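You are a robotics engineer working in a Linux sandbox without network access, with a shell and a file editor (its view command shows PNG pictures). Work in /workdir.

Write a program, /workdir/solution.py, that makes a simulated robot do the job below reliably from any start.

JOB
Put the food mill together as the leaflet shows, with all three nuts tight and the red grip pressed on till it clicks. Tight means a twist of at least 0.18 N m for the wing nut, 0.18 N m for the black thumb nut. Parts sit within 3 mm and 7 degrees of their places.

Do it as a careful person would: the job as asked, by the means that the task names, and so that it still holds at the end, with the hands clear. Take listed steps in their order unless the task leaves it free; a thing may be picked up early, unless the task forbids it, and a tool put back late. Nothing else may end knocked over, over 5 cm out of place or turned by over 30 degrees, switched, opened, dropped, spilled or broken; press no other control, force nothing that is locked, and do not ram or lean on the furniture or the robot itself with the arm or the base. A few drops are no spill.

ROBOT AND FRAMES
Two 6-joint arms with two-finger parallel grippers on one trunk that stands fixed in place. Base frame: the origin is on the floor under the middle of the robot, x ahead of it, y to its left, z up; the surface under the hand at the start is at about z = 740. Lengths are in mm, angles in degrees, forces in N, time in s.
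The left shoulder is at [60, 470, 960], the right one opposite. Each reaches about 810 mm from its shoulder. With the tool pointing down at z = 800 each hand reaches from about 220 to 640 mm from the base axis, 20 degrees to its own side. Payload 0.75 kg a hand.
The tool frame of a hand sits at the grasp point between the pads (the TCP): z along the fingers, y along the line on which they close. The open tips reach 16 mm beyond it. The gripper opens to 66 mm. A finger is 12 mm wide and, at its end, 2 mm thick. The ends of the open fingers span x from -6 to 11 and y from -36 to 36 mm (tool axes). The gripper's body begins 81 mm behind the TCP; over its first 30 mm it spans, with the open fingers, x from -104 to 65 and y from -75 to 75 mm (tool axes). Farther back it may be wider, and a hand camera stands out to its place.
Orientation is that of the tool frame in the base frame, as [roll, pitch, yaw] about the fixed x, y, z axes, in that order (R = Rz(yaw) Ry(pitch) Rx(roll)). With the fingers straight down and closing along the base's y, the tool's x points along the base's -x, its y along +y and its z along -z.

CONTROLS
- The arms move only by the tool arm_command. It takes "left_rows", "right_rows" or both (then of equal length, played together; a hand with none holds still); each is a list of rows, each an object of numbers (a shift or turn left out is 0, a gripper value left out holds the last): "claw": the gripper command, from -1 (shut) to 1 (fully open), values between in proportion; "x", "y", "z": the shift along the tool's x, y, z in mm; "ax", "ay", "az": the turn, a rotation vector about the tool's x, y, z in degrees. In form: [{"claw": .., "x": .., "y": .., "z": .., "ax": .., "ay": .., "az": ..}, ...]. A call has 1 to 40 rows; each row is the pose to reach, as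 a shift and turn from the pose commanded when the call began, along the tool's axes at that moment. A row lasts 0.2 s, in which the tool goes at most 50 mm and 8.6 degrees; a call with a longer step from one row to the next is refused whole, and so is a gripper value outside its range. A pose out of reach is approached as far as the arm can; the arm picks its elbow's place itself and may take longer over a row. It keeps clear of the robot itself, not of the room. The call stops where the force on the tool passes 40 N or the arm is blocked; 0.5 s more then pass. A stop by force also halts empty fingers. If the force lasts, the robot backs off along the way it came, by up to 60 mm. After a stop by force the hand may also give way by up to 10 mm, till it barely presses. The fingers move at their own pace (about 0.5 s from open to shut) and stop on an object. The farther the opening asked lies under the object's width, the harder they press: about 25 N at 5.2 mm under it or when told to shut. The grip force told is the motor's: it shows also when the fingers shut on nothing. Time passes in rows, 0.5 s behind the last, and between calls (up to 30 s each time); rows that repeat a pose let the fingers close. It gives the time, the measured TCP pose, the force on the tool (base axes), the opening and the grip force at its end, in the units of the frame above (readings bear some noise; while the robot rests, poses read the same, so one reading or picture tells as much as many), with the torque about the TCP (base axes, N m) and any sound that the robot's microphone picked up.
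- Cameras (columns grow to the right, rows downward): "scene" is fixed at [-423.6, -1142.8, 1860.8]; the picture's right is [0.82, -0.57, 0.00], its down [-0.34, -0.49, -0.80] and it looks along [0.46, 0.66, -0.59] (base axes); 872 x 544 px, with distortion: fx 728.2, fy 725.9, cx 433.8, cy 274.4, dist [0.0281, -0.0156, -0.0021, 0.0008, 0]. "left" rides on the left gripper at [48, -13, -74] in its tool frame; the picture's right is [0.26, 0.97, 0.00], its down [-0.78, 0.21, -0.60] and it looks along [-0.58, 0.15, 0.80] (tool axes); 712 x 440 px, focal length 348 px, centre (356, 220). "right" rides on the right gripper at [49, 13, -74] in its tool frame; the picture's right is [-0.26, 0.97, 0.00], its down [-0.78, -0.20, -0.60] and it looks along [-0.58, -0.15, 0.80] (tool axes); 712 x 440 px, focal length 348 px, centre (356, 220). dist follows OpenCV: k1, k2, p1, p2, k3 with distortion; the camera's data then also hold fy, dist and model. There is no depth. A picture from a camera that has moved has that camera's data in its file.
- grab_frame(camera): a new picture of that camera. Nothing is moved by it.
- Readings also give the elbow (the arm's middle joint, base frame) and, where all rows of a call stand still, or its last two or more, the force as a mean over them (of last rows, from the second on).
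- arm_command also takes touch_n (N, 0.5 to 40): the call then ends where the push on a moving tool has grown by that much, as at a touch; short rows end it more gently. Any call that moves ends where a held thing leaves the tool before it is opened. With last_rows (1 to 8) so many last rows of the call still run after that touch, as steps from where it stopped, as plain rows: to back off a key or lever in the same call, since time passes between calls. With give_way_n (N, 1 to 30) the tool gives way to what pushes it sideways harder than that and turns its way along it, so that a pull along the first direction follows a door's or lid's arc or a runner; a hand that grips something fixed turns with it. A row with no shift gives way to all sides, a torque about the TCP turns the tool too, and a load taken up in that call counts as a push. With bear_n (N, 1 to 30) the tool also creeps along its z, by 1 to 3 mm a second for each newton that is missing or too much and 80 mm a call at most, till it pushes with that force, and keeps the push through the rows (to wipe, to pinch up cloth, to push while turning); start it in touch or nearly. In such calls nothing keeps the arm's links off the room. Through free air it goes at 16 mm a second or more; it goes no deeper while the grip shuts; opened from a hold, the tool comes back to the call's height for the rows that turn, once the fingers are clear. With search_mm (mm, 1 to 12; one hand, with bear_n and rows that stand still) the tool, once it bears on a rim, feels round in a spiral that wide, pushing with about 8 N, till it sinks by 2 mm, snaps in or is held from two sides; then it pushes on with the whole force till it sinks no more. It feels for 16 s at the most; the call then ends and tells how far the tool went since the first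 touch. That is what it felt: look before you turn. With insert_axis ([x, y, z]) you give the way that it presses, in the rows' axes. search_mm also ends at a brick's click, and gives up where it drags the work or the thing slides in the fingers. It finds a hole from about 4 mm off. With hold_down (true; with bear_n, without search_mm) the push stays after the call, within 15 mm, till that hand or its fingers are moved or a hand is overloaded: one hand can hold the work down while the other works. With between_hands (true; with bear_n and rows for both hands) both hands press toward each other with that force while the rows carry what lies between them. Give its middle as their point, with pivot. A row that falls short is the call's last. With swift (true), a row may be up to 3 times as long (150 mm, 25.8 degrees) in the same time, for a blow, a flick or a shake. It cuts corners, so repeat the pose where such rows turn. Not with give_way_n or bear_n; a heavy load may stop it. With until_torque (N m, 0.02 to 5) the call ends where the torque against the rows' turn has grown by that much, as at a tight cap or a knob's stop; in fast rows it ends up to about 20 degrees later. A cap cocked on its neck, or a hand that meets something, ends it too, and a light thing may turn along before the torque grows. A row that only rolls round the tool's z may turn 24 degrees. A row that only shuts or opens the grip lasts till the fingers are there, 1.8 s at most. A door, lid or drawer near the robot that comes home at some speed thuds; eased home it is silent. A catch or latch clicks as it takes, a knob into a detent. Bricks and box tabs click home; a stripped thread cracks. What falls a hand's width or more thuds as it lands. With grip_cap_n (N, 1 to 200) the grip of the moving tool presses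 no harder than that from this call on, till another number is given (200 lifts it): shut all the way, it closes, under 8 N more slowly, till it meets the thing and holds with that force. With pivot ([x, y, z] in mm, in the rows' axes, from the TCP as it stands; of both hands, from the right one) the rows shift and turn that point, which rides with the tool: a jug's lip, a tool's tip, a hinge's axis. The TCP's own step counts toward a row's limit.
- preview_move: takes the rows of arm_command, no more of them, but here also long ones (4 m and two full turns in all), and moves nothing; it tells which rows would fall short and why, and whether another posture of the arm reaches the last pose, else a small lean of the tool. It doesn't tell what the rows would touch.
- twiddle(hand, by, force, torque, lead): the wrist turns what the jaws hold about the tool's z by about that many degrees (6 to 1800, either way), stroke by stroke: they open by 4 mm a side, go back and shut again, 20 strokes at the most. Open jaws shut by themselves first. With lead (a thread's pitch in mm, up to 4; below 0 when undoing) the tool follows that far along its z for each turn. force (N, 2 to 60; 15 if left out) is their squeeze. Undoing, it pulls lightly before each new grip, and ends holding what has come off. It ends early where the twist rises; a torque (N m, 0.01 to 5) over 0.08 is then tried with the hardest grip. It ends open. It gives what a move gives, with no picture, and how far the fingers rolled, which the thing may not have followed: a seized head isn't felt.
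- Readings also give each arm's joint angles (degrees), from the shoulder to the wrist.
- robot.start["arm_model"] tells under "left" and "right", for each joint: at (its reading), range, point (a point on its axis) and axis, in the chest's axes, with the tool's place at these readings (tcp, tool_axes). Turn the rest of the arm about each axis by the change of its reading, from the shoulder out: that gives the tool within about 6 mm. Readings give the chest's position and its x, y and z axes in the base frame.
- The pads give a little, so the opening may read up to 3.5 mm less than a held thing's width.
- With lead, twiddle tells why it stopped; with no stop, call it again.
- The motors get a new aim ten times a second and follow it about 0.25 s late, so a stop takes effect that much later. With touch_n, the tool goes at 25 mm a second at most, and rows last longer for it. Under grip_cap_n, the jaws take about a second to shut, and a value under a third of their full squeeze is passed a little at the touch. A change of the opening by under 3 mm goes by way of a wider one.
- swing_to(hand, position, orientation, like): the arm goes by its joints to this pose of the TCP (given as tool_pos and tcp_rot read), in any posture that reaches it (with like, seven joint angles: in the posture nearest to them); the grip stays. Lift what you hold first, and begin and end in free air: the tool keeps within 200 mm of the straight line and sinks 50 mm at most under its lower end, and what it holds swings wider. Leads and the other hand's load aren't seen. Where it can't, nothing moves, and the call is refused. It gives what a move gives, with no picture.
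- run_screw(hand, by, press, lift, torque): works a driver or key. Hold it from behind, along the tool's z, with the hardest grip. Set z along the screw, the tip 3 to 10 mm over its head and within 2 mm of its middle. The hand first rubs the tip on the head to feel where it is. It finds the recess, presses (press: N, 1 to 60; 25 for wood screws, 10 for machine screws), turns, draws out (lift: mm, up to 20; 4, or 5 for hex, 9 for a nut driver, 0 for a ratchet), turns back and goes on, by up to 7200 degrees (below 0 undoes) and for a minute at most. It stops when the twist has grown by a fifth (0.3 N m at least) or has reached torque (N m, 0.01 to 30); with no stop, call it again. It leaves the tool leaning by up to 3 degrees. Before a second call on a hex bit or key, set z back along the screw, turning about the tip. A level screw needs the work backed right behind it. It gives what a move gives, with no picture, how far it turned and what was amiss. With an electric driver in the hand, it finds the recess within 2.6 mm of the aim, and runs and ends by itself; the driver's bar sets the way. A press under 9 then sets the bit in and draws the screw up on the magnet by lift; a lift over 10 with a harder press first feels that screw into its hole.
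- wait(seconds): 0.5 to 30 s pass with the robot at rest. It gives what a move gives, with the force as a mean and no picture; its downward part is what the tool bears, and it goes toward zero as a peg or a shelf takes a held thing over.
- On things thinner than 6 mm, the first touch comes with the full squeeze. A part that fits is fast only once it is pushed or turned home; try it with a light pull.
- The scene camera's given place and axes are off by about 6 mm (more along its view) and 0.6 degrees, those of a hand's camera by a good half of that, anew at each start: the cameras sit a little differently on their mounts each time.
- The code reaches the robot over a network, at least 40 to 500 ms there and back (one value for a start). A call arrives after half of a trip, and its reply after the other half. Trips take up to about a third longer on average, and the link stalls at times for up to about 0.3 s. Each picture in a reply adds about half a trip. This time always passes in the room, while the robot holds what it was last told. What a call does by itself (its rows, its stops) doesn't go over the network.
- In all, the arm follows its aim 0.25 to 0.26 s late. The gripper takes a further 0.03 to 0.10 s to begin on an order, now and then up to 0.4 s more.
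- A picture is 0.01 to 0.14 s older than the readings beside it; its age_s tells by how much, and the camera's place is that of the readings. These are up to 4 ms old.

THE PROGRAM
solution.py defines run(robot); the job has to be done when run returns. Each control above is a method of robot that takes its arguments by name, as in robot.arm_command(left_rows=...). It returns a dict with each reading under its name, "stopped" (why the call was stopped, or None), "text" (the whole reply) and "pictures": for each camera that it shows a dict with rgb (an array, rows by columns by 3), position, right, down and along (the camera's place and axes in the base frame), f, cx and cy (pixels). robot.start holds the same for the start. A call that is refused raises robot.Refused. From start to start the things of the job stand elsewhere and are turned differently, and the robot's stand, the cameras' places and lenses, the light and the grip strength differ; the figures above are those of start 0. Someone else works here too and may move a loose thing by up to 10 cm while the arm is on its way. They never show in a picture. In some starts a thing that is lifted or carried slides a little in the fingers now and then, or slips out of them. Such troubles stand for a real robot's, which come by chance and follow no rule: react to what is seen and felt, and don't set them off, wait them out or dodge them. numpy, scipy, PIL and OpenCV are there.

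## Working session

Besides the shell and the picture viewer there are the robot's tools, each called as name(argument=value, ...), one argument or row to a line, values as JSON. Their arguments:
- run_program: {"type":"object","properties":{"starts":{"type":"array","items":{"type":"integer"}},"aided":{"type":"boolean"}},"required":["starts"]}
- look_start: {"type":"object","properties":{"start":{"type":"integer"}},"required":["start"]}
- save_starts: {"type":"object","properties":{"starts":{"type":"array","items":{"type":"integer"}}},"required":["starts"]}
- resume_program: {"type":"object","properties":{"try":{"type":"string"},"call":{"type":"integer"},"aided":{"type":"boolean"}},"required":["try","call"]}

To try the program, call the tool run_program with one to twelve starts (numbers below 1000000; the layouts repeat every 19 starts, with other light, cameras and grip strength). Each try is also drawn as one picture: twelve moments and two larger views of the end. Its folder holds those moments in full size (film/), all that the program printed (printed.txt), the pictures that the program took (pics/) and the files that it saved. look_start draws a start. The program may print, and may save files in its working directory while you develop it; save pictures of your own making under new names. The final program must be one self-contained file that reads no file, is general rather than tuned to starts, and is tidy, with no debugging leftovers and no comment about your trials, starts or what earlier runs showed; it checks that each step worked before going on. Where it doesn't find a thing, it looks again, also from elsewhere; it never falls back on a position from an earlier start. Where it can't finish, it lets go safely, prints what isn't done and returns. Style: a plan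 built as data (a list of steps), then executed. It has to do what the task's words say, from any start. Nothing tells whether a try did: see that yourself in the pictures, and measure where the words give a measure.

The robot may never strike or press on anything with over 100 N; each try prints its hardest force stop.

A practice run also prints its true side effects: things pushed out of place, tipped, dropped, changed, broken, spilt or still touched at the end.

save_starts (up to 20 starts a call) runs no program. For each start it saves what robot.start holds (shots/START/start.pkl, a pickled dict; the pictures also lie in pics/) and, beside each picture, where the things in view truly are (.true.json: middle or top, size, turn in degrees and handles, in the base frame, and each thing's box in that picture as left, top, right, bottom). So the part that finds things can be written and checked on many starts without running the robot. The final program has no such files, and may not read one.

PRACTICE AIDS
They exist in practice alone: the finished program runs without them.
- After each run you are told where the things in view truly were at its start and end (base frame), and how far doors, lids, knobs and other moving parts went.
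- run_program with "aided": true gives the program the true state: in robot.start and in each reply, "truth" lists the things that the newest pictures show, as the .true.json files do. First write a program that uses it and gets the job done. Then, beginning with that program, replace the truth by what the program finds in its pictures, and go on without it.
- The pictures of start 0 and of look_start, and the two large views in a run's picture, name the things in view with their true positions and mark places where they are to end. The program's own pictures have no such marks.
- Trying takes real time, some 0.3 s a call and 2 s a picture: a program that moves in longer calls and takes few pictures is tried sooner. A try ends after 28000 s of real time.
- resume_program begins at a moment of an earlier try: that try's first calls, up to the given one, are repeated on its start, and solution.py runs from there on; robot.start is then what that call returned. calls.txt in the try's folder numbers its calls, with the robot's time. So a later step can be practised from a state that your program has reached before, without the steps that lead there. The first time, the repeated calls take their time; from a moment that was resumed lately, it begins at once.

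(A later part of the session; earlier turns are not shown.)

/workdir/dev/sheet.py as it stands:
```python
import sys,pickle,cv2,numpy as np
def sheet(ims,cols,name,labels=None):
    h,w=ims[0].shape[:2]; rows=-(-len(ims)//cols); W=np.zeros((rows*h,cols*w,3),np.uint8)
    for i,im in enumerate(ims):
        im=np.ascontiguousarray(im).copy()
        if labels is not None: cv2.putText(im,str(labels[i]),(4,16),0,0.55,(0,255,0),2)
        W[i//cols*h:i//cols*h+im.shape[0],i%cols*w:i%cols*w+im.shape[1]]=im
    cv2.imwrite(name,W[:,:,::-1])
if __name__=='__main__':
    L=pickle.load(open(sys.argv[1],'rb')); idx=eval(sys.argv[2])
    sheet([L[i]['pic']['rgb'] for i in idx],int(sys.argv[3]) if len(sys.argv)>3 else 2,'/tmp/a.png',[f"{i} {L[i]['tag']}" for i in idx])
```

```bash
cd /workdir && cat src/c_vision.py dev/load.py dev/t1.py dev/lib.py
```

```text
# ---------------------------------------------------------------- pictures

Outline = namedtuple("Outline", "points pixels normals lengths")


def sampled(image, pixels):
    pixels = pixels.astype(np.float32)
    return cv2.remap(image, pixels[..., 0], pixels[..., 1], cv2.INTER_LINEAR, borderMode=cv2.BORDER_REPLICATE)


def grown(mask, pixels):
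    kernel = cv2.getStructuringElement(cv2.MORPH_ELLIPSE, (2 * abs(pixels) + 1,) * 2)
    return (cv2.dilate if pixels > 0 else cv2.erode)(mask.astype(np.uint8), kernel) > 0


class View:
    """A picture of a hand camera, with the arm's readings at that moment."""

    def __init__(self, picture, arm):
        self.rgb, self.arm, self.joints, self.opening = picture["rgb"], arm, arm.joints(), arm.opening
        self.focal, self.centre = picture["f"], np.array([picture["cx"], picture["cy"]]) - 0.5
        if "dist" in picture:
            old, new = (np.array([[self.focal, 0, self.centre[0]], [0, fy, self.centre[1]], Z])
                        for fy in (picture.get("fy", self.focal), self.focal))
            self.rgb = cv2.undistort(self.rgb, old, np.array(picture["dist"], float), None, new)
        light = np.log(cv2.GaussianBlur(self.rgb.astype(np.float32), (0, 0), 0.6) + 25)
        colours = np.dstack([light.mean(2), light[..., 0] - light[..., 2], light[..., ::2].mean(2) - light[..., 1]])
        self.slopes = [cv2.Sobel(colours, -1, *order, scale=1 / 8) for order in ((1, 0), (0, 1))]
        self.slack = np.zeros(6)
        self.edge_maps = {}
        self.place()

    def place(self):
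        """Takes over the arm's newest calibration."""
        self.tool = nudged(self.arm.tool_at(self.joints), self.slack)
        self.camera = self.tool @ self.arm.mount()
        self.eye = self.camera[:3, 3]
        self.masked = grown(self.silhouette(fingers(self.tool, self.opening)), 5)

    def project(self, points):
        local = (points - self.eye) @ self.camera[:3, :3]
        return local[..., :2] / np.maximum(local[..., 2:], 2) * self.focal + self.centre

    def on_plane(self, pixels, z):
        """Where the rays through these pixels meet the level plane at z."""
        flat = (np.asarray(pixels, float) - self.centre) / self.focal
        rays = flat @ self.camera[:3, :2].T + self.camera[:3, 2]
        return self.eye + rays * (z - self.eye[2]) / np.minimum(rays[..., 2:], -1e-3)

    def silhouette(self, things):
        mask = np.zeros(self.rgb.shape[:2], np.uint8)
        for shape, pose in things:
            for solid in shape.solids:
                pixels = self.project(apply(pose, solid.corners)).clip(-8000, 8000)
                cv2.fillConvexPoly(mask, cv2.convexHull(np.rint(pixels * 4).astype(np.int32)), 1, shift=2)
        return mask > 0

    def shows(self, points, past_fingers=True):
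        pixels = np.rint(self.project(points)).astype(int)
        shown = ((pixels > 2) & (pixels < np.array(self.rgb.shape[1::-1]) - 3)).all(-1)
        shown &= (points - self.eye) @ self.camera[:3, 2] > 15
        if past_fingers:
            shown[shown] = ~self.masked[pixels[shown][:, 1], pixels[shown][:, 0]]
        return shown

    def outline(self, shape, pose, others=(), in_hand=False):
        """The edges of a shape that this picture should show."""
        index = shape.visible(apply(inverse(pose), self.eye))
        index = index[self.shows(apply(pose, shape.points[index]), not in_hand)]
        points = apply(pose, shape.points[index])
        for other, place in others:
            if len(index):
                back = inverse(place)
                free = ~other.hides(apply(back, points), apply(back, self.eye), 0.5)
                index, points = index[free], points[free]
        pixels = self.project(points)
        along = self.project(points + shape.steps[index] @ pose[:3, :3].T) - pixels
        return Outline(points, pixels, unit(along)[:, ::-1] * (1, -1), np.linalg.norm(along, axis=1))

    def seek(self, outline, reach):
        """For each outline point: how far along its normal the best edge lies, and how clear that is."""
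        steps = np.arange(-1, 1.001, 1 / np.ceil(5 * min(reach, 10) + 2)) * (2.5 * reach + 1)
        normals = outline.normals[:, None]
        dx, dy = (sampled(slope, outline.pixels[:, None] + steps[:, None] * normals) for slope in self.slopes)
        across = np.linalg.norm(dx * normals[..., :1] + dy * normals[..., 1:], axis=-1)
        lengthwise = np.linalg.norm(dx * normals[..., 1:] - dy * normals[..., :1], axis=-1)
        strength = np.maximum(across - lengthwise, 0)[:, 1:-1] ** 2
        across = cv2.GaussianBlur(across, (5, 1), 0.9)
        before, here, after = across[:, :-2], across[:, 1:-1], across[:, 2:]
        clear = ((here >= before) & (here > after)) * strength / (strength + (0.025 + 0.005 * reach) ** 2)
        best = (clear * np.exp(-steps[1:-1] ** 2 / (2 * reach ** 2))).argmax(1)
        at = np.arange(len(best)), best
        fine = (before[at] - after[at]) / np.minimum(before[at] - 2 * here[at] + after[at], -1e-9) / 2
        return steps[best + 1] + fine.clip(-1, 1) * (steps[1] - steps[0]), clear[at]

    def measure(self, outline, origin, reach):
        """Normal equations for a small move of the outline about origin, with its length and matched length."""
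        if len(outline.points) < 3:
            return np.zeros((6, 6)), np.zeros(6), np.zeros(2)
        miss, clear = self.seek(outline, reach)
        weight = clear * np.minimum(outline.lengths, 6) / (3 * reach ** 2) / (1 + (miss / (0.6 * reach)) ** 2) ** 2
        local = (outline.points - self.eye) @ self.camera[:3, :3]
        slope = np.c_[outline.normals, -(outline.normals * local[:, :2]).sum(1) / local[:, 2]]
        slope = slope * self.focal / local[:, 2:] @ self.camera[:3, :3].T
        slope = np.hstack([slope, np.cross(outline.points - origin, slope)])
        matched = outline.lengths @ (clear * np.exp(-(miss / 1.2) ** 4))
        return slope.T @ (slope * weight[:, None]), slope.T @ (weight * miss), np.array([outline.lengths.sum(), matched])

    def edge_map(self, blur):
        """Edge strength by direction, spread by some pixels: for trying many poses quickly."""
        if blur not in self.edge_maps:
            dx, dy = self.slopes
            maps = []
            for angle in np.arange(8) * np.pi / 8:
                c, s = np.float32([np.cos(angle), np.sin(angle)])
                strength = np.maximum(np.linalg.norm(dx * c + dy * s, axis=2) - 1.3 * np.linalg.norm(dx * s - dy * c, axis=2), 0) ** 2
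                strength = cv2.dilate(strength / (strength + 0.04 ** 2) * ~self.masked, np.ones((blur | 1,) * 2, np.uint8))
                maps.append(np.uint8(255 * cv2.GaussianBlur(strength, (0, 0), blur / 2.5)))
            self.edge_maps[blur] = np.array(maps)
        return self.edge_maps[blur]

    def support(self, outline, shifts, blur):
        """For each shift of the outline: how long it shows, and how much of that lies on edges."""
        every = slice(None, None, len(outline.points) // 150 + 1)
        points = outline.points[every] + shifts[:, None]
        bins = np.rint(np.arctan2(outline.normals[every, 1], outline.normals[every, 0]) / (np.pi / 8)).astype(int) % 8
        pixels = np.rint(self.project(points)).astype(int).clip(0, np.array(self.rgb.shape[1::-1]) - 1)
        lengths = self.shows(points) * outline.lengths[every] * every.step
        return np.c_[lengths.sum(1), (self.edge_map(blur)[bins, pixels[..., 1], pixels[..., 0]] * lengths).sum(1) / 255]


def share(tally):
    """The part of an outline that was found; little is made of a short one."""
    return tally[..., 1] / (tally[..., 0] + 30)


def align(views, shape, pose, doubt, reaches, others=()):
    """Fits one shape to the pictures, starting from pose and held to it by doubt."""
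    start, tally = pose, np.zeros(2)
    for reach in reaches:
        normal = np.diag(doubt ** -2.0)
        pull, tally = -normal @ difference(pose, start), np.zeros(2)
        for view in views:
            matrix, vector, counts = view.measure(view.outline(shape, pose, others), pose[:3, 3], reach)
            normal, pull, tally = normal + matrix, pull + vector, tally + counts
        pose = nudged(pose, np.linalg.solve(normal, pull))
    return pose, tally


def grid(half, step, heights=(0,)):
    line = np.arange(-(half // step), half // step + 1) * step
    return np.array([(x, y, z) for x in line for y in line for z in heights], float)


def scan(views, shape, poses, shifts, blur, keep, others=()):
    """The most promising of these poses, each at its best shift."""
    found = []
    for pose in poses:
        scores = share(sum(view.support(view.outline(shape, pose, others, in_hand=True), shifts, blur) for view in views))
        found.append((scores.max(), frame(shifts[scores.argmax()]) @ pose))
    return [pose for _, pose in sorted(found, key=lambda entry: -entry[0])[:keep]]


# ---------------------------------------------------------------- what is known of the arms and the things

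@dataclass(eq=False)
class Thing:
    name: str
    kind: str
    slot: slice
    pose: np.ndarray = None      # in the base frame; in the tool frame while held; None while not found
    arm: object = None           # the arm that holds it
    fitted: bool = False

    @property
    def shape(self):
        return SHAPES[self.kind]

    def placed(self):
        return self.arm.tool() @ self.pose if self.arm else self.pose


ARM_DOUBT = np.r_[np.radians([2, 1.5, 1.5, 4, 4, 2]), np.radians([0, 0.08, 0.15, 0.2, 0.2, 0]) + 1e-6,
                  spread(12, 0.12), spread(3, 0.35)]
VIEW_DOUBT = spread(0.3, 0.07)


class World:
    """One Kalman filter over both arms' errors and the poses of all things."""

    def __init__(self, arms, kinds):
        self.arms, first = arms, len(ARM_DOUBT) * len(arms)
        for number, arm in enumerate(arms):
            arm.slot = slice(number * len(ARM_DOUBT), (number + 1) * len(ARM_DOUBT))
        self.things = {name: Thing(name, kind, slice(first + 6 * number, first + 6 * number + 6))
                       for number, (name, kind) in enumerate(kinds.items())}
        self.covariance = np.diag(np.r_[np.tile(ARM_DOUBT, len(arms)), np.ones(6 * len(kinds))] ** 2)

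    def __getitem__(self, name):
        return self.things[name]

    def known(self, but=()):
        return [thing for thing in self.things.values() if thing.pose is not None and thing not in but]

    def scenery(self, but=()):
        return [(thing.shape, thing.placed()) for thing in self.known(but)]

    def put(self, thing, pose, doubt, arm=None):
        """Forgets what was known of a thing and takes it to be at pose."""
        thing.pose, thing.arm = pose, arm
        self.covariance[thing.slot] = self.covariance[:, thing.slot] = 0
        self.covariance[thing.slot, thing.slot] = np.diag(doubt ** 2)

    def loosen(self, thing, doubt):
        self.covariance[thing.slot, thing.slot] += np.diag(doubt ** 2)

    def sensitivity(self, view, thing, origin, size):
        """How the state moves a thing (None: the view's own fingers) as the camera sees it."""
        def mover(arm, joints):
            tool = view.tool if arm is view.arm else arm.tool()
            rows = np.zeros((6, size))
            rows[:, arm.slot] = lever(origin - tool[:3, 3]) @ arm.tool_slopes(joints)
            return rows

        rows = np.zeros((6, size))
        mount = slice(view.arm.slot.stop - 6, view.arm.slot.stop)
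        rows[:, mount] = -lever(origin - view.eye) @ np.kron(np.eye(2), view.tool[:3, :3])
        if thing is not None:
            rows[:, thing.slot] = np.kron(np.eye(2), thing.arm.tool()[:3, :3]) if thing.arm else np.eye(6)
            if thing.arm is not view.arm:
                rows -= mover(view.arm, view.joints)
                if thing.arm:
                    rows += mover(thing.arm, thing.arm.joints())
        return rows

    def update(self, views, things, reaches=(3, 2, 1.5, 1.2), seeds=(), own_fingers=False, least=0.0):
        """Refines all from the edges of these things in these views; returns how well each was matched.

        seeds: (view, thing, pose) says where a thing seems to lie in a view, to start from there.
        If a thing is matched by less than `least`, nothing is learnt.
        """
        states = len(self.covariance)
        size = states + 6 * len(views)
        prior = np.diag(np.r_[np.zeros(states), np.tile(VIEW_DOUBT, len(views)) ** -2.0])
        prior[:states, :states] = np.linalg.inv(self.covariance)
        errors, poses = [arm.errors for arm in self.arms], {thing: thing.pose for thing in self.known()}
        change, normal, tallies = np.zeros(size), prior, {}

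        def take(change):
            for arm, old in zip(self.arms, errors):
                arm.errors = old + change[arm.slot]
            for thing, old in poses.items():
                thing.pose = nudged(old, change[thing.slot])
            for number, view in enumerate(views):
                view.slack = change[states + 6 * number:][:6]
                view.place()

        def slopes(view, thing, origin):
            rows = self.sensitivity(view, thing, origin, size)
            if thing is not None and thing.arm is not view.arm:
                first = states + 6 * views.index(view)
                rows[:, first:first + 6] = -lever(origin - view.tool[:3, 3])
            return rows

        def seen_at(view, thing):
            return view.tool @ thing.pose if thing.arm is view.arm else thing.placed()

        sightings = [(view, thing, inverse(view.camera) @ pose) for view, thing, pose in seeds]
        take(change)
        for reach in (None,) * (3 if seeds else 0) + tuple(reaches):
            normal, pull, tallies = prior.copy(), -prior @ change, {thing: np.zeros(2) for thing in things}
            terms = []
            for view, thing, relative in sightings if reach is None else ():
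                pose, matrix = seen_at(view, thing), np.diag(spread(0.5, 0.2) ** -2.0)
                terms.append((slopes(view, thing, pose[:3, 3]), matrix, matrix @ difference(view.camera @ relative, pose)))
            for view in views if reach else ():
                hand = fingers(view.tool, view.opening)
                others = [pair for arm in self.arms if arm is not view.arm for pair in arm.bulk()]
                targets = [(None, *finger, [hand[1 - n]]) for n, finger in enumerate(hand) if own_fingers]
                targets += [(thing, thing.shape, seen_at(view, thing),
                             self.scenery([thing]) + others + hand * (thing.arm is view.arm)) for thing in things]
                for thing, shape, pose, cover in targets:
                    outline = view.outline(shape, pose, cover, thing is None or thing.arm is view.arm)
                    if thing is None:
                        outline = Outline(*(part[apply(inverse(pose), outline.points)[:, 2] > -15] for part in outline))
                    middle = apply(pose, shape.middle)
                    matrix, vector, counts = view.measure(outline, middle, reach)
                    blur = np.linalg.inv(np.eye(6) + matrix * np.r_[[0.12] * 3, [0.15 / shape.radius] * 3] ** 2)
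                    terms.append((lever(middle - pose[:3, 3]) @ slopes(view, thing, pose[:3, 3]), blur @ matrix, blur @ vector))
                    if thing is not None:
                        tallies[thing] += counts
            for rows, matrix, vector in terms:
                normal += rows.T @ matrix @ rows
                pull += rows.T @ vector
            change = change + np.linalg.solve(normal, pull)
            take(change)
        if any(share(tally) < least for tally in tallies.values()):
            take(np.zeros(size))
        else:
            covariance = np.linalg.inv(normal)[:states, :states]
            self.covariance = (covariance + covariance.T) / 2
        return {thing: share(tally) for thing, tally in tallies.items()}


import glob,sys
sys.path.insert(0,'/workdir/dev')
SRC=''.join(open(f).read() for f in sorted(glob.glob('/workdir/src/*.py')))
open('/tmp/mill.py','w').write(SRC); sys.path.insert(0,'/tmp')
from mill import *
import pickle
from sheet import sheet
np.set_printoptions(precision=2,suppress=True,linewidth=170)
def draw(v,items,scale=1,crop=None,gamma=1,others=(),in_hand=False,cloud=False):
    im=cv2.resize((255*(v.rgb/255.)**gamma).astype(np.uint8),None,fx=scale,fy=scale,interpolation=cv2.INTER_CUBIC)
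    for i,(sh,p) in enumerate(items):
        u=v.project(apply(p,sh.cloud)) if cloud else v.outline(sh,p,items[:i]+items[i+1:]+list(others),in_hand).pixels
        for x,y in ((u+.5)*scale-.5).clip(-50,5000): cv2.circle(im,(int(x*4),int(y*4)),2,(0,255,0),-1,cv2.LINE_AA,2)
    return im if crop is None else im[crop[1]*scale:crop[3]*scale,crop[0]*scale:crop[2]*scale]
def eul(T): return Rotation.from_matrix(T[:3,:3]).as_euler('xyz',degrees=True)
from load import *
import time
L=pickle.load(open('runs/003_start0/log.pkl','rb')); L2=pickle.load(open('runs/004_start0/log.pkl','rb'))
P,B,D,use,C,Q=pickle.load(open('dev/ba3.pkl','rb'))
class Link: reading=pickle.load(open('shots/0/start.pkl','rb'))
link=Link(); arms={h:Arm(link,h) for h in SIDES}
names={'board':'board','hopper':'hopper','wing':'wing nut','thumb':'thumb nut'}
W=World(list(arms.values()),{f"{b['k']}{j}":names.get(b['k'],b['k']) for j,b in enumerate(B)})
for t,b in zip(W.things.values(),B): W.put(t,frame(b['p'],b['R']),b['sig']+spread(.1,.02))
def view(l): link.reading=l['read']; return View(l['pic'],arms[l['cam']])
t0=time.time()
for l in L2[3:6]+L2[9:12]:
    v=view(l); W.update([v],[],(12,12,8,6,4,3,2,1.5,1.2) if l['tag']=='f65.9' else (2,1.5,1.2),own_fingers=True); print(v.arm.errors[18:21])
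print(time.time()-t0)
first=[23,25,1,48,50,45]
for i in first+[i for i in use if i not in first]:
    v=view(L[i]); k=use.index(i); cam=frame(*P[k]); seeds=[]
    e=difference(v.camera,cam); e[3:]=np.degrees(e[3:])
    if i in first: t=W['hopper2']; seeds=[(v,t,v.camera@inverse(cam)@t.pose)]
    th=[t for t in W.known() if len(v.outline(t.shape,v.camera@inverse(cam)@t.pose).points)>20]
    s=W.update([v],th,seeds=seeds,own_fingers=True)
    print(i,'pred err',e,np.array(list(s.values())))
print(time.time()-t0)
for a in arms.values(): e=a.errors; print(np.degrees(e[:12]),e[12:15],np.degrees(e[15:18]),e[18:21],np.degrees(e[21:]))
pickle.dump(({h:a.errors for h,a in arms.items()},W.covariance[:48,:48],{n:t.pose for n,t in W.things.items()}),open('dev/cal0.pkl','wb'))
ims=[]
for i in (15,17,19):
    v=view(L2[i]); ims.append(draw(v,arms['left'].bulk(),2,(220,110,576,330+110),.6,cloud=True)[:440*2][::1])
for i in (4,6,13):
    v=view(L2[i]); im=draw(v,fingers(v.tool,v.opening),1,None,.55,in_hand=True); im[v.masked&~grown(v.masked,-1)]=255,0,0; ims.append(im)
sheet([cv2.resize(x,(475,440)) for x in ims],3,'/tmp/a.png')
import numpy as np, pickle, cv2
from scipy.spatial.transform import Rotation as Rot
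np.set_printoptions(precision=2,suppress=True,linewidth=160)
def rv(v): return cv2.Rodrigues(np.asarray(v,float))[0]
def logr(R): return Rot.from_matrix(R).as_rotvec()
def Rz(a): return rv([0,0,np.radians(a)])
def Ry(a): return rv([0,np.radians(a),0])
def Rx(a): return rv([np.radians(a),0,0])
DOWN=np.diag([-1.,1,-1])
SIDE={'left':1,'right':-1}
PT=np.array([[0,0,-48],[0,0,0],[59.55,0,300],[59.55,0,500],[59.55,0,600],[59.55,0,704.7]])
LIM=np.array([[-175,175],[-104,70],[13.5,178],[-175,175],[-105,126],[-175,175.]])
def chain(h,q):
    s=SIDE[h]; AX=np.array([[0,0,-s],[0,1,0],[0,1,0],[0,0,-s],[0,1,0],[0,0,-s]],float)
    R=np.eye(3);t=np.array([60,470*s,960.]);P=[];A=[]
    for i in range(6):
        P.append(R@PT[i]+t);A.append(R@AX[i])
        Ri=rv(AX[i]*np.radians(q[i])); t=t+R@(PT[i]-Ri@PT[i]);R=R@Ri
    return R@np.array([59.55,0,799.8])+t,R,np.array(P),np.array(A)
def ik(h,p,R):
    s=SIDE[h]; w=p-R[:,2]*199.8-[60,470*s,960]
    a=np.arctan2(w[1],w[0]); r=np.hypot(w[0],w[1]); d=np.hypot(r,w[2]); L=np.hypot(59.55,300); b=np.arctan2(59.55,300)
    c=(d*d-L*L-9e4)/(600*L)
    if abs(c)>1: return None
    e=np.arccos(c); q2=np.arctan2(r,w[2])-np.arctan2(300*np.sin(e),L+300*c)-b; q3=e+b
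    M=(rv([0,0,a])@rv([0,q2+q3,0])).T@R
    q5=np.arccos(np.clip(M[2,2],-1,1)); q4=np.arctan2(M[1,2],M[0,2]); q6=np.arctan2(M[2,1],-M[2,0])
    q=np.degrees([-s*a,q2,q3,-s*q4,q5,-s*q6])
    return q if np.all((q>LIM[:,0])&(q<LIM[:,1])) else None
def pose(r,h): return np.array(r[h+'_tool_pos'],float), Rot.from_euler('xyz',r[h+'_tcp_rot'],degrees=True).as_matrix()
def joints(r,h): return np.array(r[h+'_joint angles'])[[0,1,3,4,5,6]]
def eul(R): return Rot.from_matrix(R).as_euler('xyz',degrees=True)
def camtool(start,h):
    p,R=pose(start,h); c=start['pictures'][h]
    return R.T@(c['position']-p), R.T@np.array([c['right'],c['down'],c['along']]).T
CAMP={'left':np.array([48,-13,-74.]),'right':np.array([49,13,-74.])}
CAMA={'left':np.array([-.58,.15,.8]),'right':np.array([-.58,-.15,.8])}
class Bot:
    def __init__(s,robot):
        s.r=robot; s.cmd={h:pose(robot.start,h) for h in SIDE}; s.last=robot.start; s.log=[]
    def call(s,name,**kw):
        r=getattr(s.r,name)(**kw)
        if 'time' in r: s.last=r
        return r
    def move(s,h,p,R=None,step=35,turn=7.5,claw=None,hold=0,**kw):
        p0,R0=s.cmd[h]; p=np.array(p,float); R=R0 if R is None else R
        d=R0.T@(p-p0); w=np.degrees(logr(R0.T@R))
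        n=int(max(1,np.ceil(np.linalg.norm(d)/step),np.ceil(np.linalg.norm(w)/turn)))
        if n>38-hold:
            s.move(h,(p+p0)/2,R0@rv(np.radians(w/2)),step,turn,claw,**kw)
            if s.last['stopped']: return s.last
            return s.move(h,p,R,step,turn,claw,hold,**kw)
        rows=[dict(zip(('x','y','z','ax','ay','az'),map(float,np.r_[d,w]*min(k,n)/n))) for k in range(1,n+1+hold)]
        if claw is not None:
            for x in rows: x['claw']=float(claw)
        r=s.call('arm_command',**{h+'_rows':rows},**kw)
        s.cmd[h]=(p,R)
        if r['stopped'] or 'out of reach' in r['text']:
            print('!!',h,r['stopped'],[l for l in r['text'].split('\n') if 'reach' in l]); s.cmd[h]=pose(r,h)
        return r
    def snap(s,cam,tag=''):
        r=s.r.grab_frame(camera=cam)
        s.log.append(dict(cam=cam,tag=tag,pic=r['pictures'][cam],truth=r.get('truth'),read={k:v for k,v in s.last.items() if k not in('pictures','truth','text')},cmd=dict(s.cmd)))
        return s.log[-1]
    def save(s,name='log.pkl'): pickle.dump(s.log,open(name,'wb'))
def viewpose(h,target,d,R):
    return np.array(target)-R@CAMA[h]*d-R@CAMP[h]
def toolR(yaw,pitch=0,roll=0): return Rz(yaw)@Ry(-pitch)@Rx(roll)@DOWN
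```

```bash
cd /workdir && cat solution.py && ls runs start0/pics shots/0 shots/0/pics && cat shots/0/pics/*scene.true.json | head -c 5000; cat dev/sheet.py
```

```text
import sys; sys.path.insert(0,'/workdir/dev')
from lib import *
def run(robot):
    b=Bot(robot)
    b.move('right',[300,-380,1050],DOWN)
    for p in ([600,170,900],[590,100,930],[560,60,900]):
        R=toolR(-20,35)
        if ik('left',np.array(p,float),R) is not None:
            b.move('left',[p[0]-60,p[1],1000],R); b.move('left',p,R,hold=2); b.snap('left','leaf'); b.move('left',[p[0]-60,p[1],1000],R)
    b.move('left',[330,230,1000],DOWN)
    for h,p,y in (('left',[470,560,860],0),('right',[420,-480,860],0)):
        b.move(h,[p[0],p[1],1000],toolR(y,-10)); b.move(h,p)
        for c in (1,.5,0,-.5,-1,1):
            b.move(h,p,claw=c,hold=4); b.snap(h,'f%.1f'%b.last[h+'_opening']); print(h,c,b.last[h+'_opening'],b.last[h+'_grip_force'])
        b.move(h,[p[0],p[1],1000])
    tgt=np.array([350,40,960.])
    for yaw in (0,-45,-90,-135):
        b.move('left',tgt,toolR(yaw),hold=2)
        R=toolR(80,45); p=viewpose('right',tgt+[0,0,30],230,R); print(p,ik('right',p,R))
        b.move('right',p,R,hold=2); b.snap('right','side')
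    b.move('left',tgt,toolR(-90),claw=-1,hold=4); b.snap('right','side')
    b.move('right',[300,-380,1050],DOWN)
    # small steps
    h='left'; p0=np.array([380,150,950.]); b.move(h,p0,DOWN,claw=1,hold=2); S=[]
    def go(p,R,hold=0):
        b.move(h,p,R,hold=hold); S.append((b.last['time'],ik(h,p,R),ik(h,*pose(b.last,h)),p,pose(b.last,h)[0],b.last[h+'_force'],b.last[h+'_wrist_torque']))
    for k in range(4): go(p0,DOWN,5)
    q0=ik(h,p0,DOWN)
    for d in [*np.arange(0,2.01,.2),*np.arange(1.8,-2.01,-.2),*np.arange(-1.8,.01,.2)]:
        p,R,_,_=chain(h,q0+d); go(p,R)
    for k in range(3): go(p0,DOWN,10)
    for z in range(0,-41,-2): go(p0+[0,0,z],DOWN)
    pickle.dump(S,open('steps.pkl','wb'))
    b.save()
runs:
002_start0
003_start0
004_start0

shots/0:
pics
start.pkl

shots/0/pics:
000_left.json
000_left.png
000_left.true.json
000_right.json
000_right.png
000_right.true.json
000_scene.json
000_scene.png
000_scene.true.json

start0/pics:
000_left.json
000_left.png
000_right.json
000_right.png
000_scene.json
000_scene.png
{"time_s": 0.0, "things": [{"name": "food mill hopper", "centre": [420.0, 100.0, 806.0], "size": [236.0, 272.0, 132.0], "yaw": -93.0, "tilt": 0, "foot_top_z": [740.0, 872.0], "box": [372, 221, 480, 315]}, {"name": "sieve disc", "centre": [290.0, 323.0, 758.0], "size": [100.0, 100.0, 19.0], "yaw": 27.0, "tilt": 0, "foot_top_z": [749.0, 768.0], "box": [328, 241, 365, 263]}, {"name": "mill paddle", "centre": [465.0, 413.0, 800.0], "size": [92.0, 92.0, 102.0], "yaw": 11.0, "tilt": 0, "foot_top_z": [749.0, 851.0], "box": [369, 187, 400, 223]}, {"name": "spacer sleeve", "centre": [352.0, 427.0, 770.0], "size": [22.0, 22.0, 42.0], "yaw": 28.0, "tilt": 0, "foot_top_z": [749.0, 791.0], "box": [343, 214, 352, 230]}, {"name": "bridge bar", "centre": [334.0,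 -300.0, 751.0], "size": [236.0, 22.0, 8.0], "yaw": -55.0, "tilt": 4, "foot_top_z": [740.0, 762.0], "box": [461, 361, 561, 401]}, {"name": "mill crank", "centre": [332.0, -114.0, 761.0], "size": [87.0, 20.0, 24.0], "yaw": 148.0, "tilt": 0, "foot_top_z": [749.0, 773.0], "box": [460, 326, 474, 337]}, {"name": "wing nut", "centre": [564.0, -270.0, 749.0], "size": [32.0, 14.0, 17.0], "yaw": 145.0, "tilt": 1, "foot_top_z": [740.0, 757.0], "box": [569, 330, 582, 337]}, {"name": "wing nut", "centre": [265.0, -67.0, 757.0], "size": [32.0, 14.0, 17.0], "yaw": 90.0, "tilt": 0, "foot_top_z": [749.0, 766.0], "box": [414, 325, 423, 336]}, {"name": "black thumb nut", "centre": [452.0, -165.0, 757.0], "size": [26.0, 26.0, 17.0], "yaw": 29.0, "tilt": 0, "foot_top_z": [749.0, 766.0], "box": [504, 319, 515, 330]}, {"name": "red crank grip", "centre": [537.0, -69.0, 768.0], "size": [28.0, 28.0, 38.0], "yaw": 115.0, "tilt": 0, "foot_top_z": [749.0, 787.0], "box": [506, 279, 517, 295]}, {"name": "blue drying board", "centre": [398.0, -163.0, 744.0], "size": [210.0, 310.0, 9.0], "yaw": -89.0, "tilt": 0, "foot_top_z": [740.0, 749.0], "box": [411, 291, 569, 388]}, {"name": "blue drying board", "centre": [406.0, 370.0, 753.0], "size": [210.0, 310.0, 27.0], "yaw": -90.0, "tilt": 0, "foot_top_z": [740.0, 767.0], "box": [310, 201, 410, 269]}, {"name": "mill leaflet", "centre": [732.0, 44.0, 873.0], "size": [420.0, 193.0, 265.0], "yaw": -91.0, "tilt": 0, "foot_top_z": [740.0, 1005.0], "box": [472, 127, 627, 302]}]}import sys,pickle,cv2,numpy as np
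def sheet(ims,cols,name,labels=None):
    h,w=ims[0].shape[:2]; rows=-(-len(ims)//cols); W=np.zeros((rows*h,cols*w,3),np.uint8)
    for i,im in enumerate(ims):
        im=np.ascontiguousarray(im).copy()
        if labels is not None: cv2.putText(im,str(labels[i]),(4,16),0,0.55,(0,255,0),2)
        W[i//cols*h:i//cols*h+im.shape[0],i%cols*w:i%cols*w+im.shape[1]]=im
    cv2.imwrite(name,W[:,:,::-1])
if __name__=='__main__':
    L=pickle.load(open(sys.argv[1],'rb')); idx=eval(sys.argv[2])
    sheet([L[i]['pic']['rgb'] for i in idx],int(sys.argv[3]) if len(sys.argv)>3 else 2,'/tmp/a.png',[f"{i} {L[i]['tag']}" for i in idx])
```

View /workdir/start0/pics/000_scene.png

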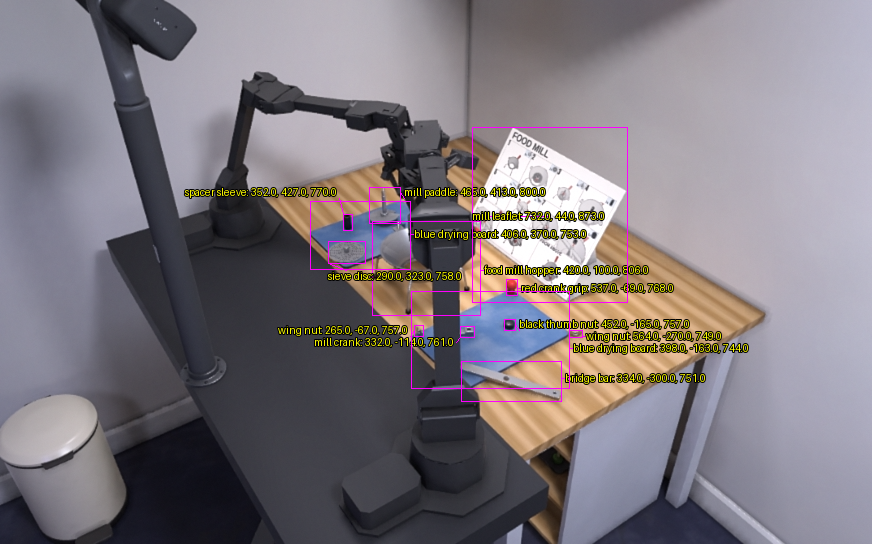

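```bash
cd /workdir && python3 - <<'E'
import pickle,cv2,numpy as np,sys
sys.path.insert(0,'dev')
from sheet import sheet
L=pickle.load(open('runs/004_start0/log.pkl','rb'))
print([(i,l['tag']) for i,l in enumerate(L)])
sheet([cv2.resize(L[i]['pic']['rgb'],None,fx=2,fy=2,interpolation=cv2.INTER_CUBIC) for i in (1,)],1,'/tmp/a.png')
L=pickle.load(open('runs/003_start0/log.pkl','rb'))
print([(i,l['tag']) for i,l in enumerate(L)])
sheet([L[i]['pic']['rgb'] for i in (3,8,12,16,23,30,36,42)],2,'/tmp/b.png')
E
```

```text
[(0, 'leaf'), (1, 'leaf'), (2, 'leaf'), (3, 'f65.9'), (4, 'f49.8'), (5, 'f32.9'), (6, 'f16.9'), (7, 'f0.0'), (8, 'f65.7'), (9, 'f65.9'), (10, 'f50.0'), (11, 'f32.8'), (12, 'f16.0'), (13, 'f0.1'), (14, 'f65.6'), (15, 'side'), (16, 'side'), (17, 'side'), (18, 'side'), (19, 'side')]
[(0, 'hopper'), (1, 'hopper'), (2, 'hopper'), (3, 'hopper'), (4, 'hopper'), (5, 'hopper'), (6, 'hopper'), (7, 'stud'), (8, 'stud'), (9, 'stud'), (10, 'stud'), (11, 'bottom'), (12, 'disc'), (13, 'disc'), (14, 'disc'), (15, 'paddle'), (16, 'paddle'), (17, 'paddle'), (18, 'paddle'), (19, 'paddle'), (20, 'paddle'), (21, 'sleeve'), (22, 'sleeve'), (23, 'board'), (24, 'board'), (25, 'board'), (26, 'bar'), (27, 'bar'), (28, 'bar'), (29, 'crank'), (30, 'crank'), (31, 'crank'), (32, 'crank'), (33, 'wing'), (34, 'wing'), (35, 'wing'), (36, 'wing'), (37, 'wing'), (38, 'wing'), (39, 'wing'), (40, 'wing'), (41, 'thumb'), (42, 'thumb'), (43, 'grip'), (44, 'grip'), (45, 'hopper'), (46, 'hopper'), (47, 'hopper'), (48, 'board'), (49, 'board'), (50, 'board')]
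```

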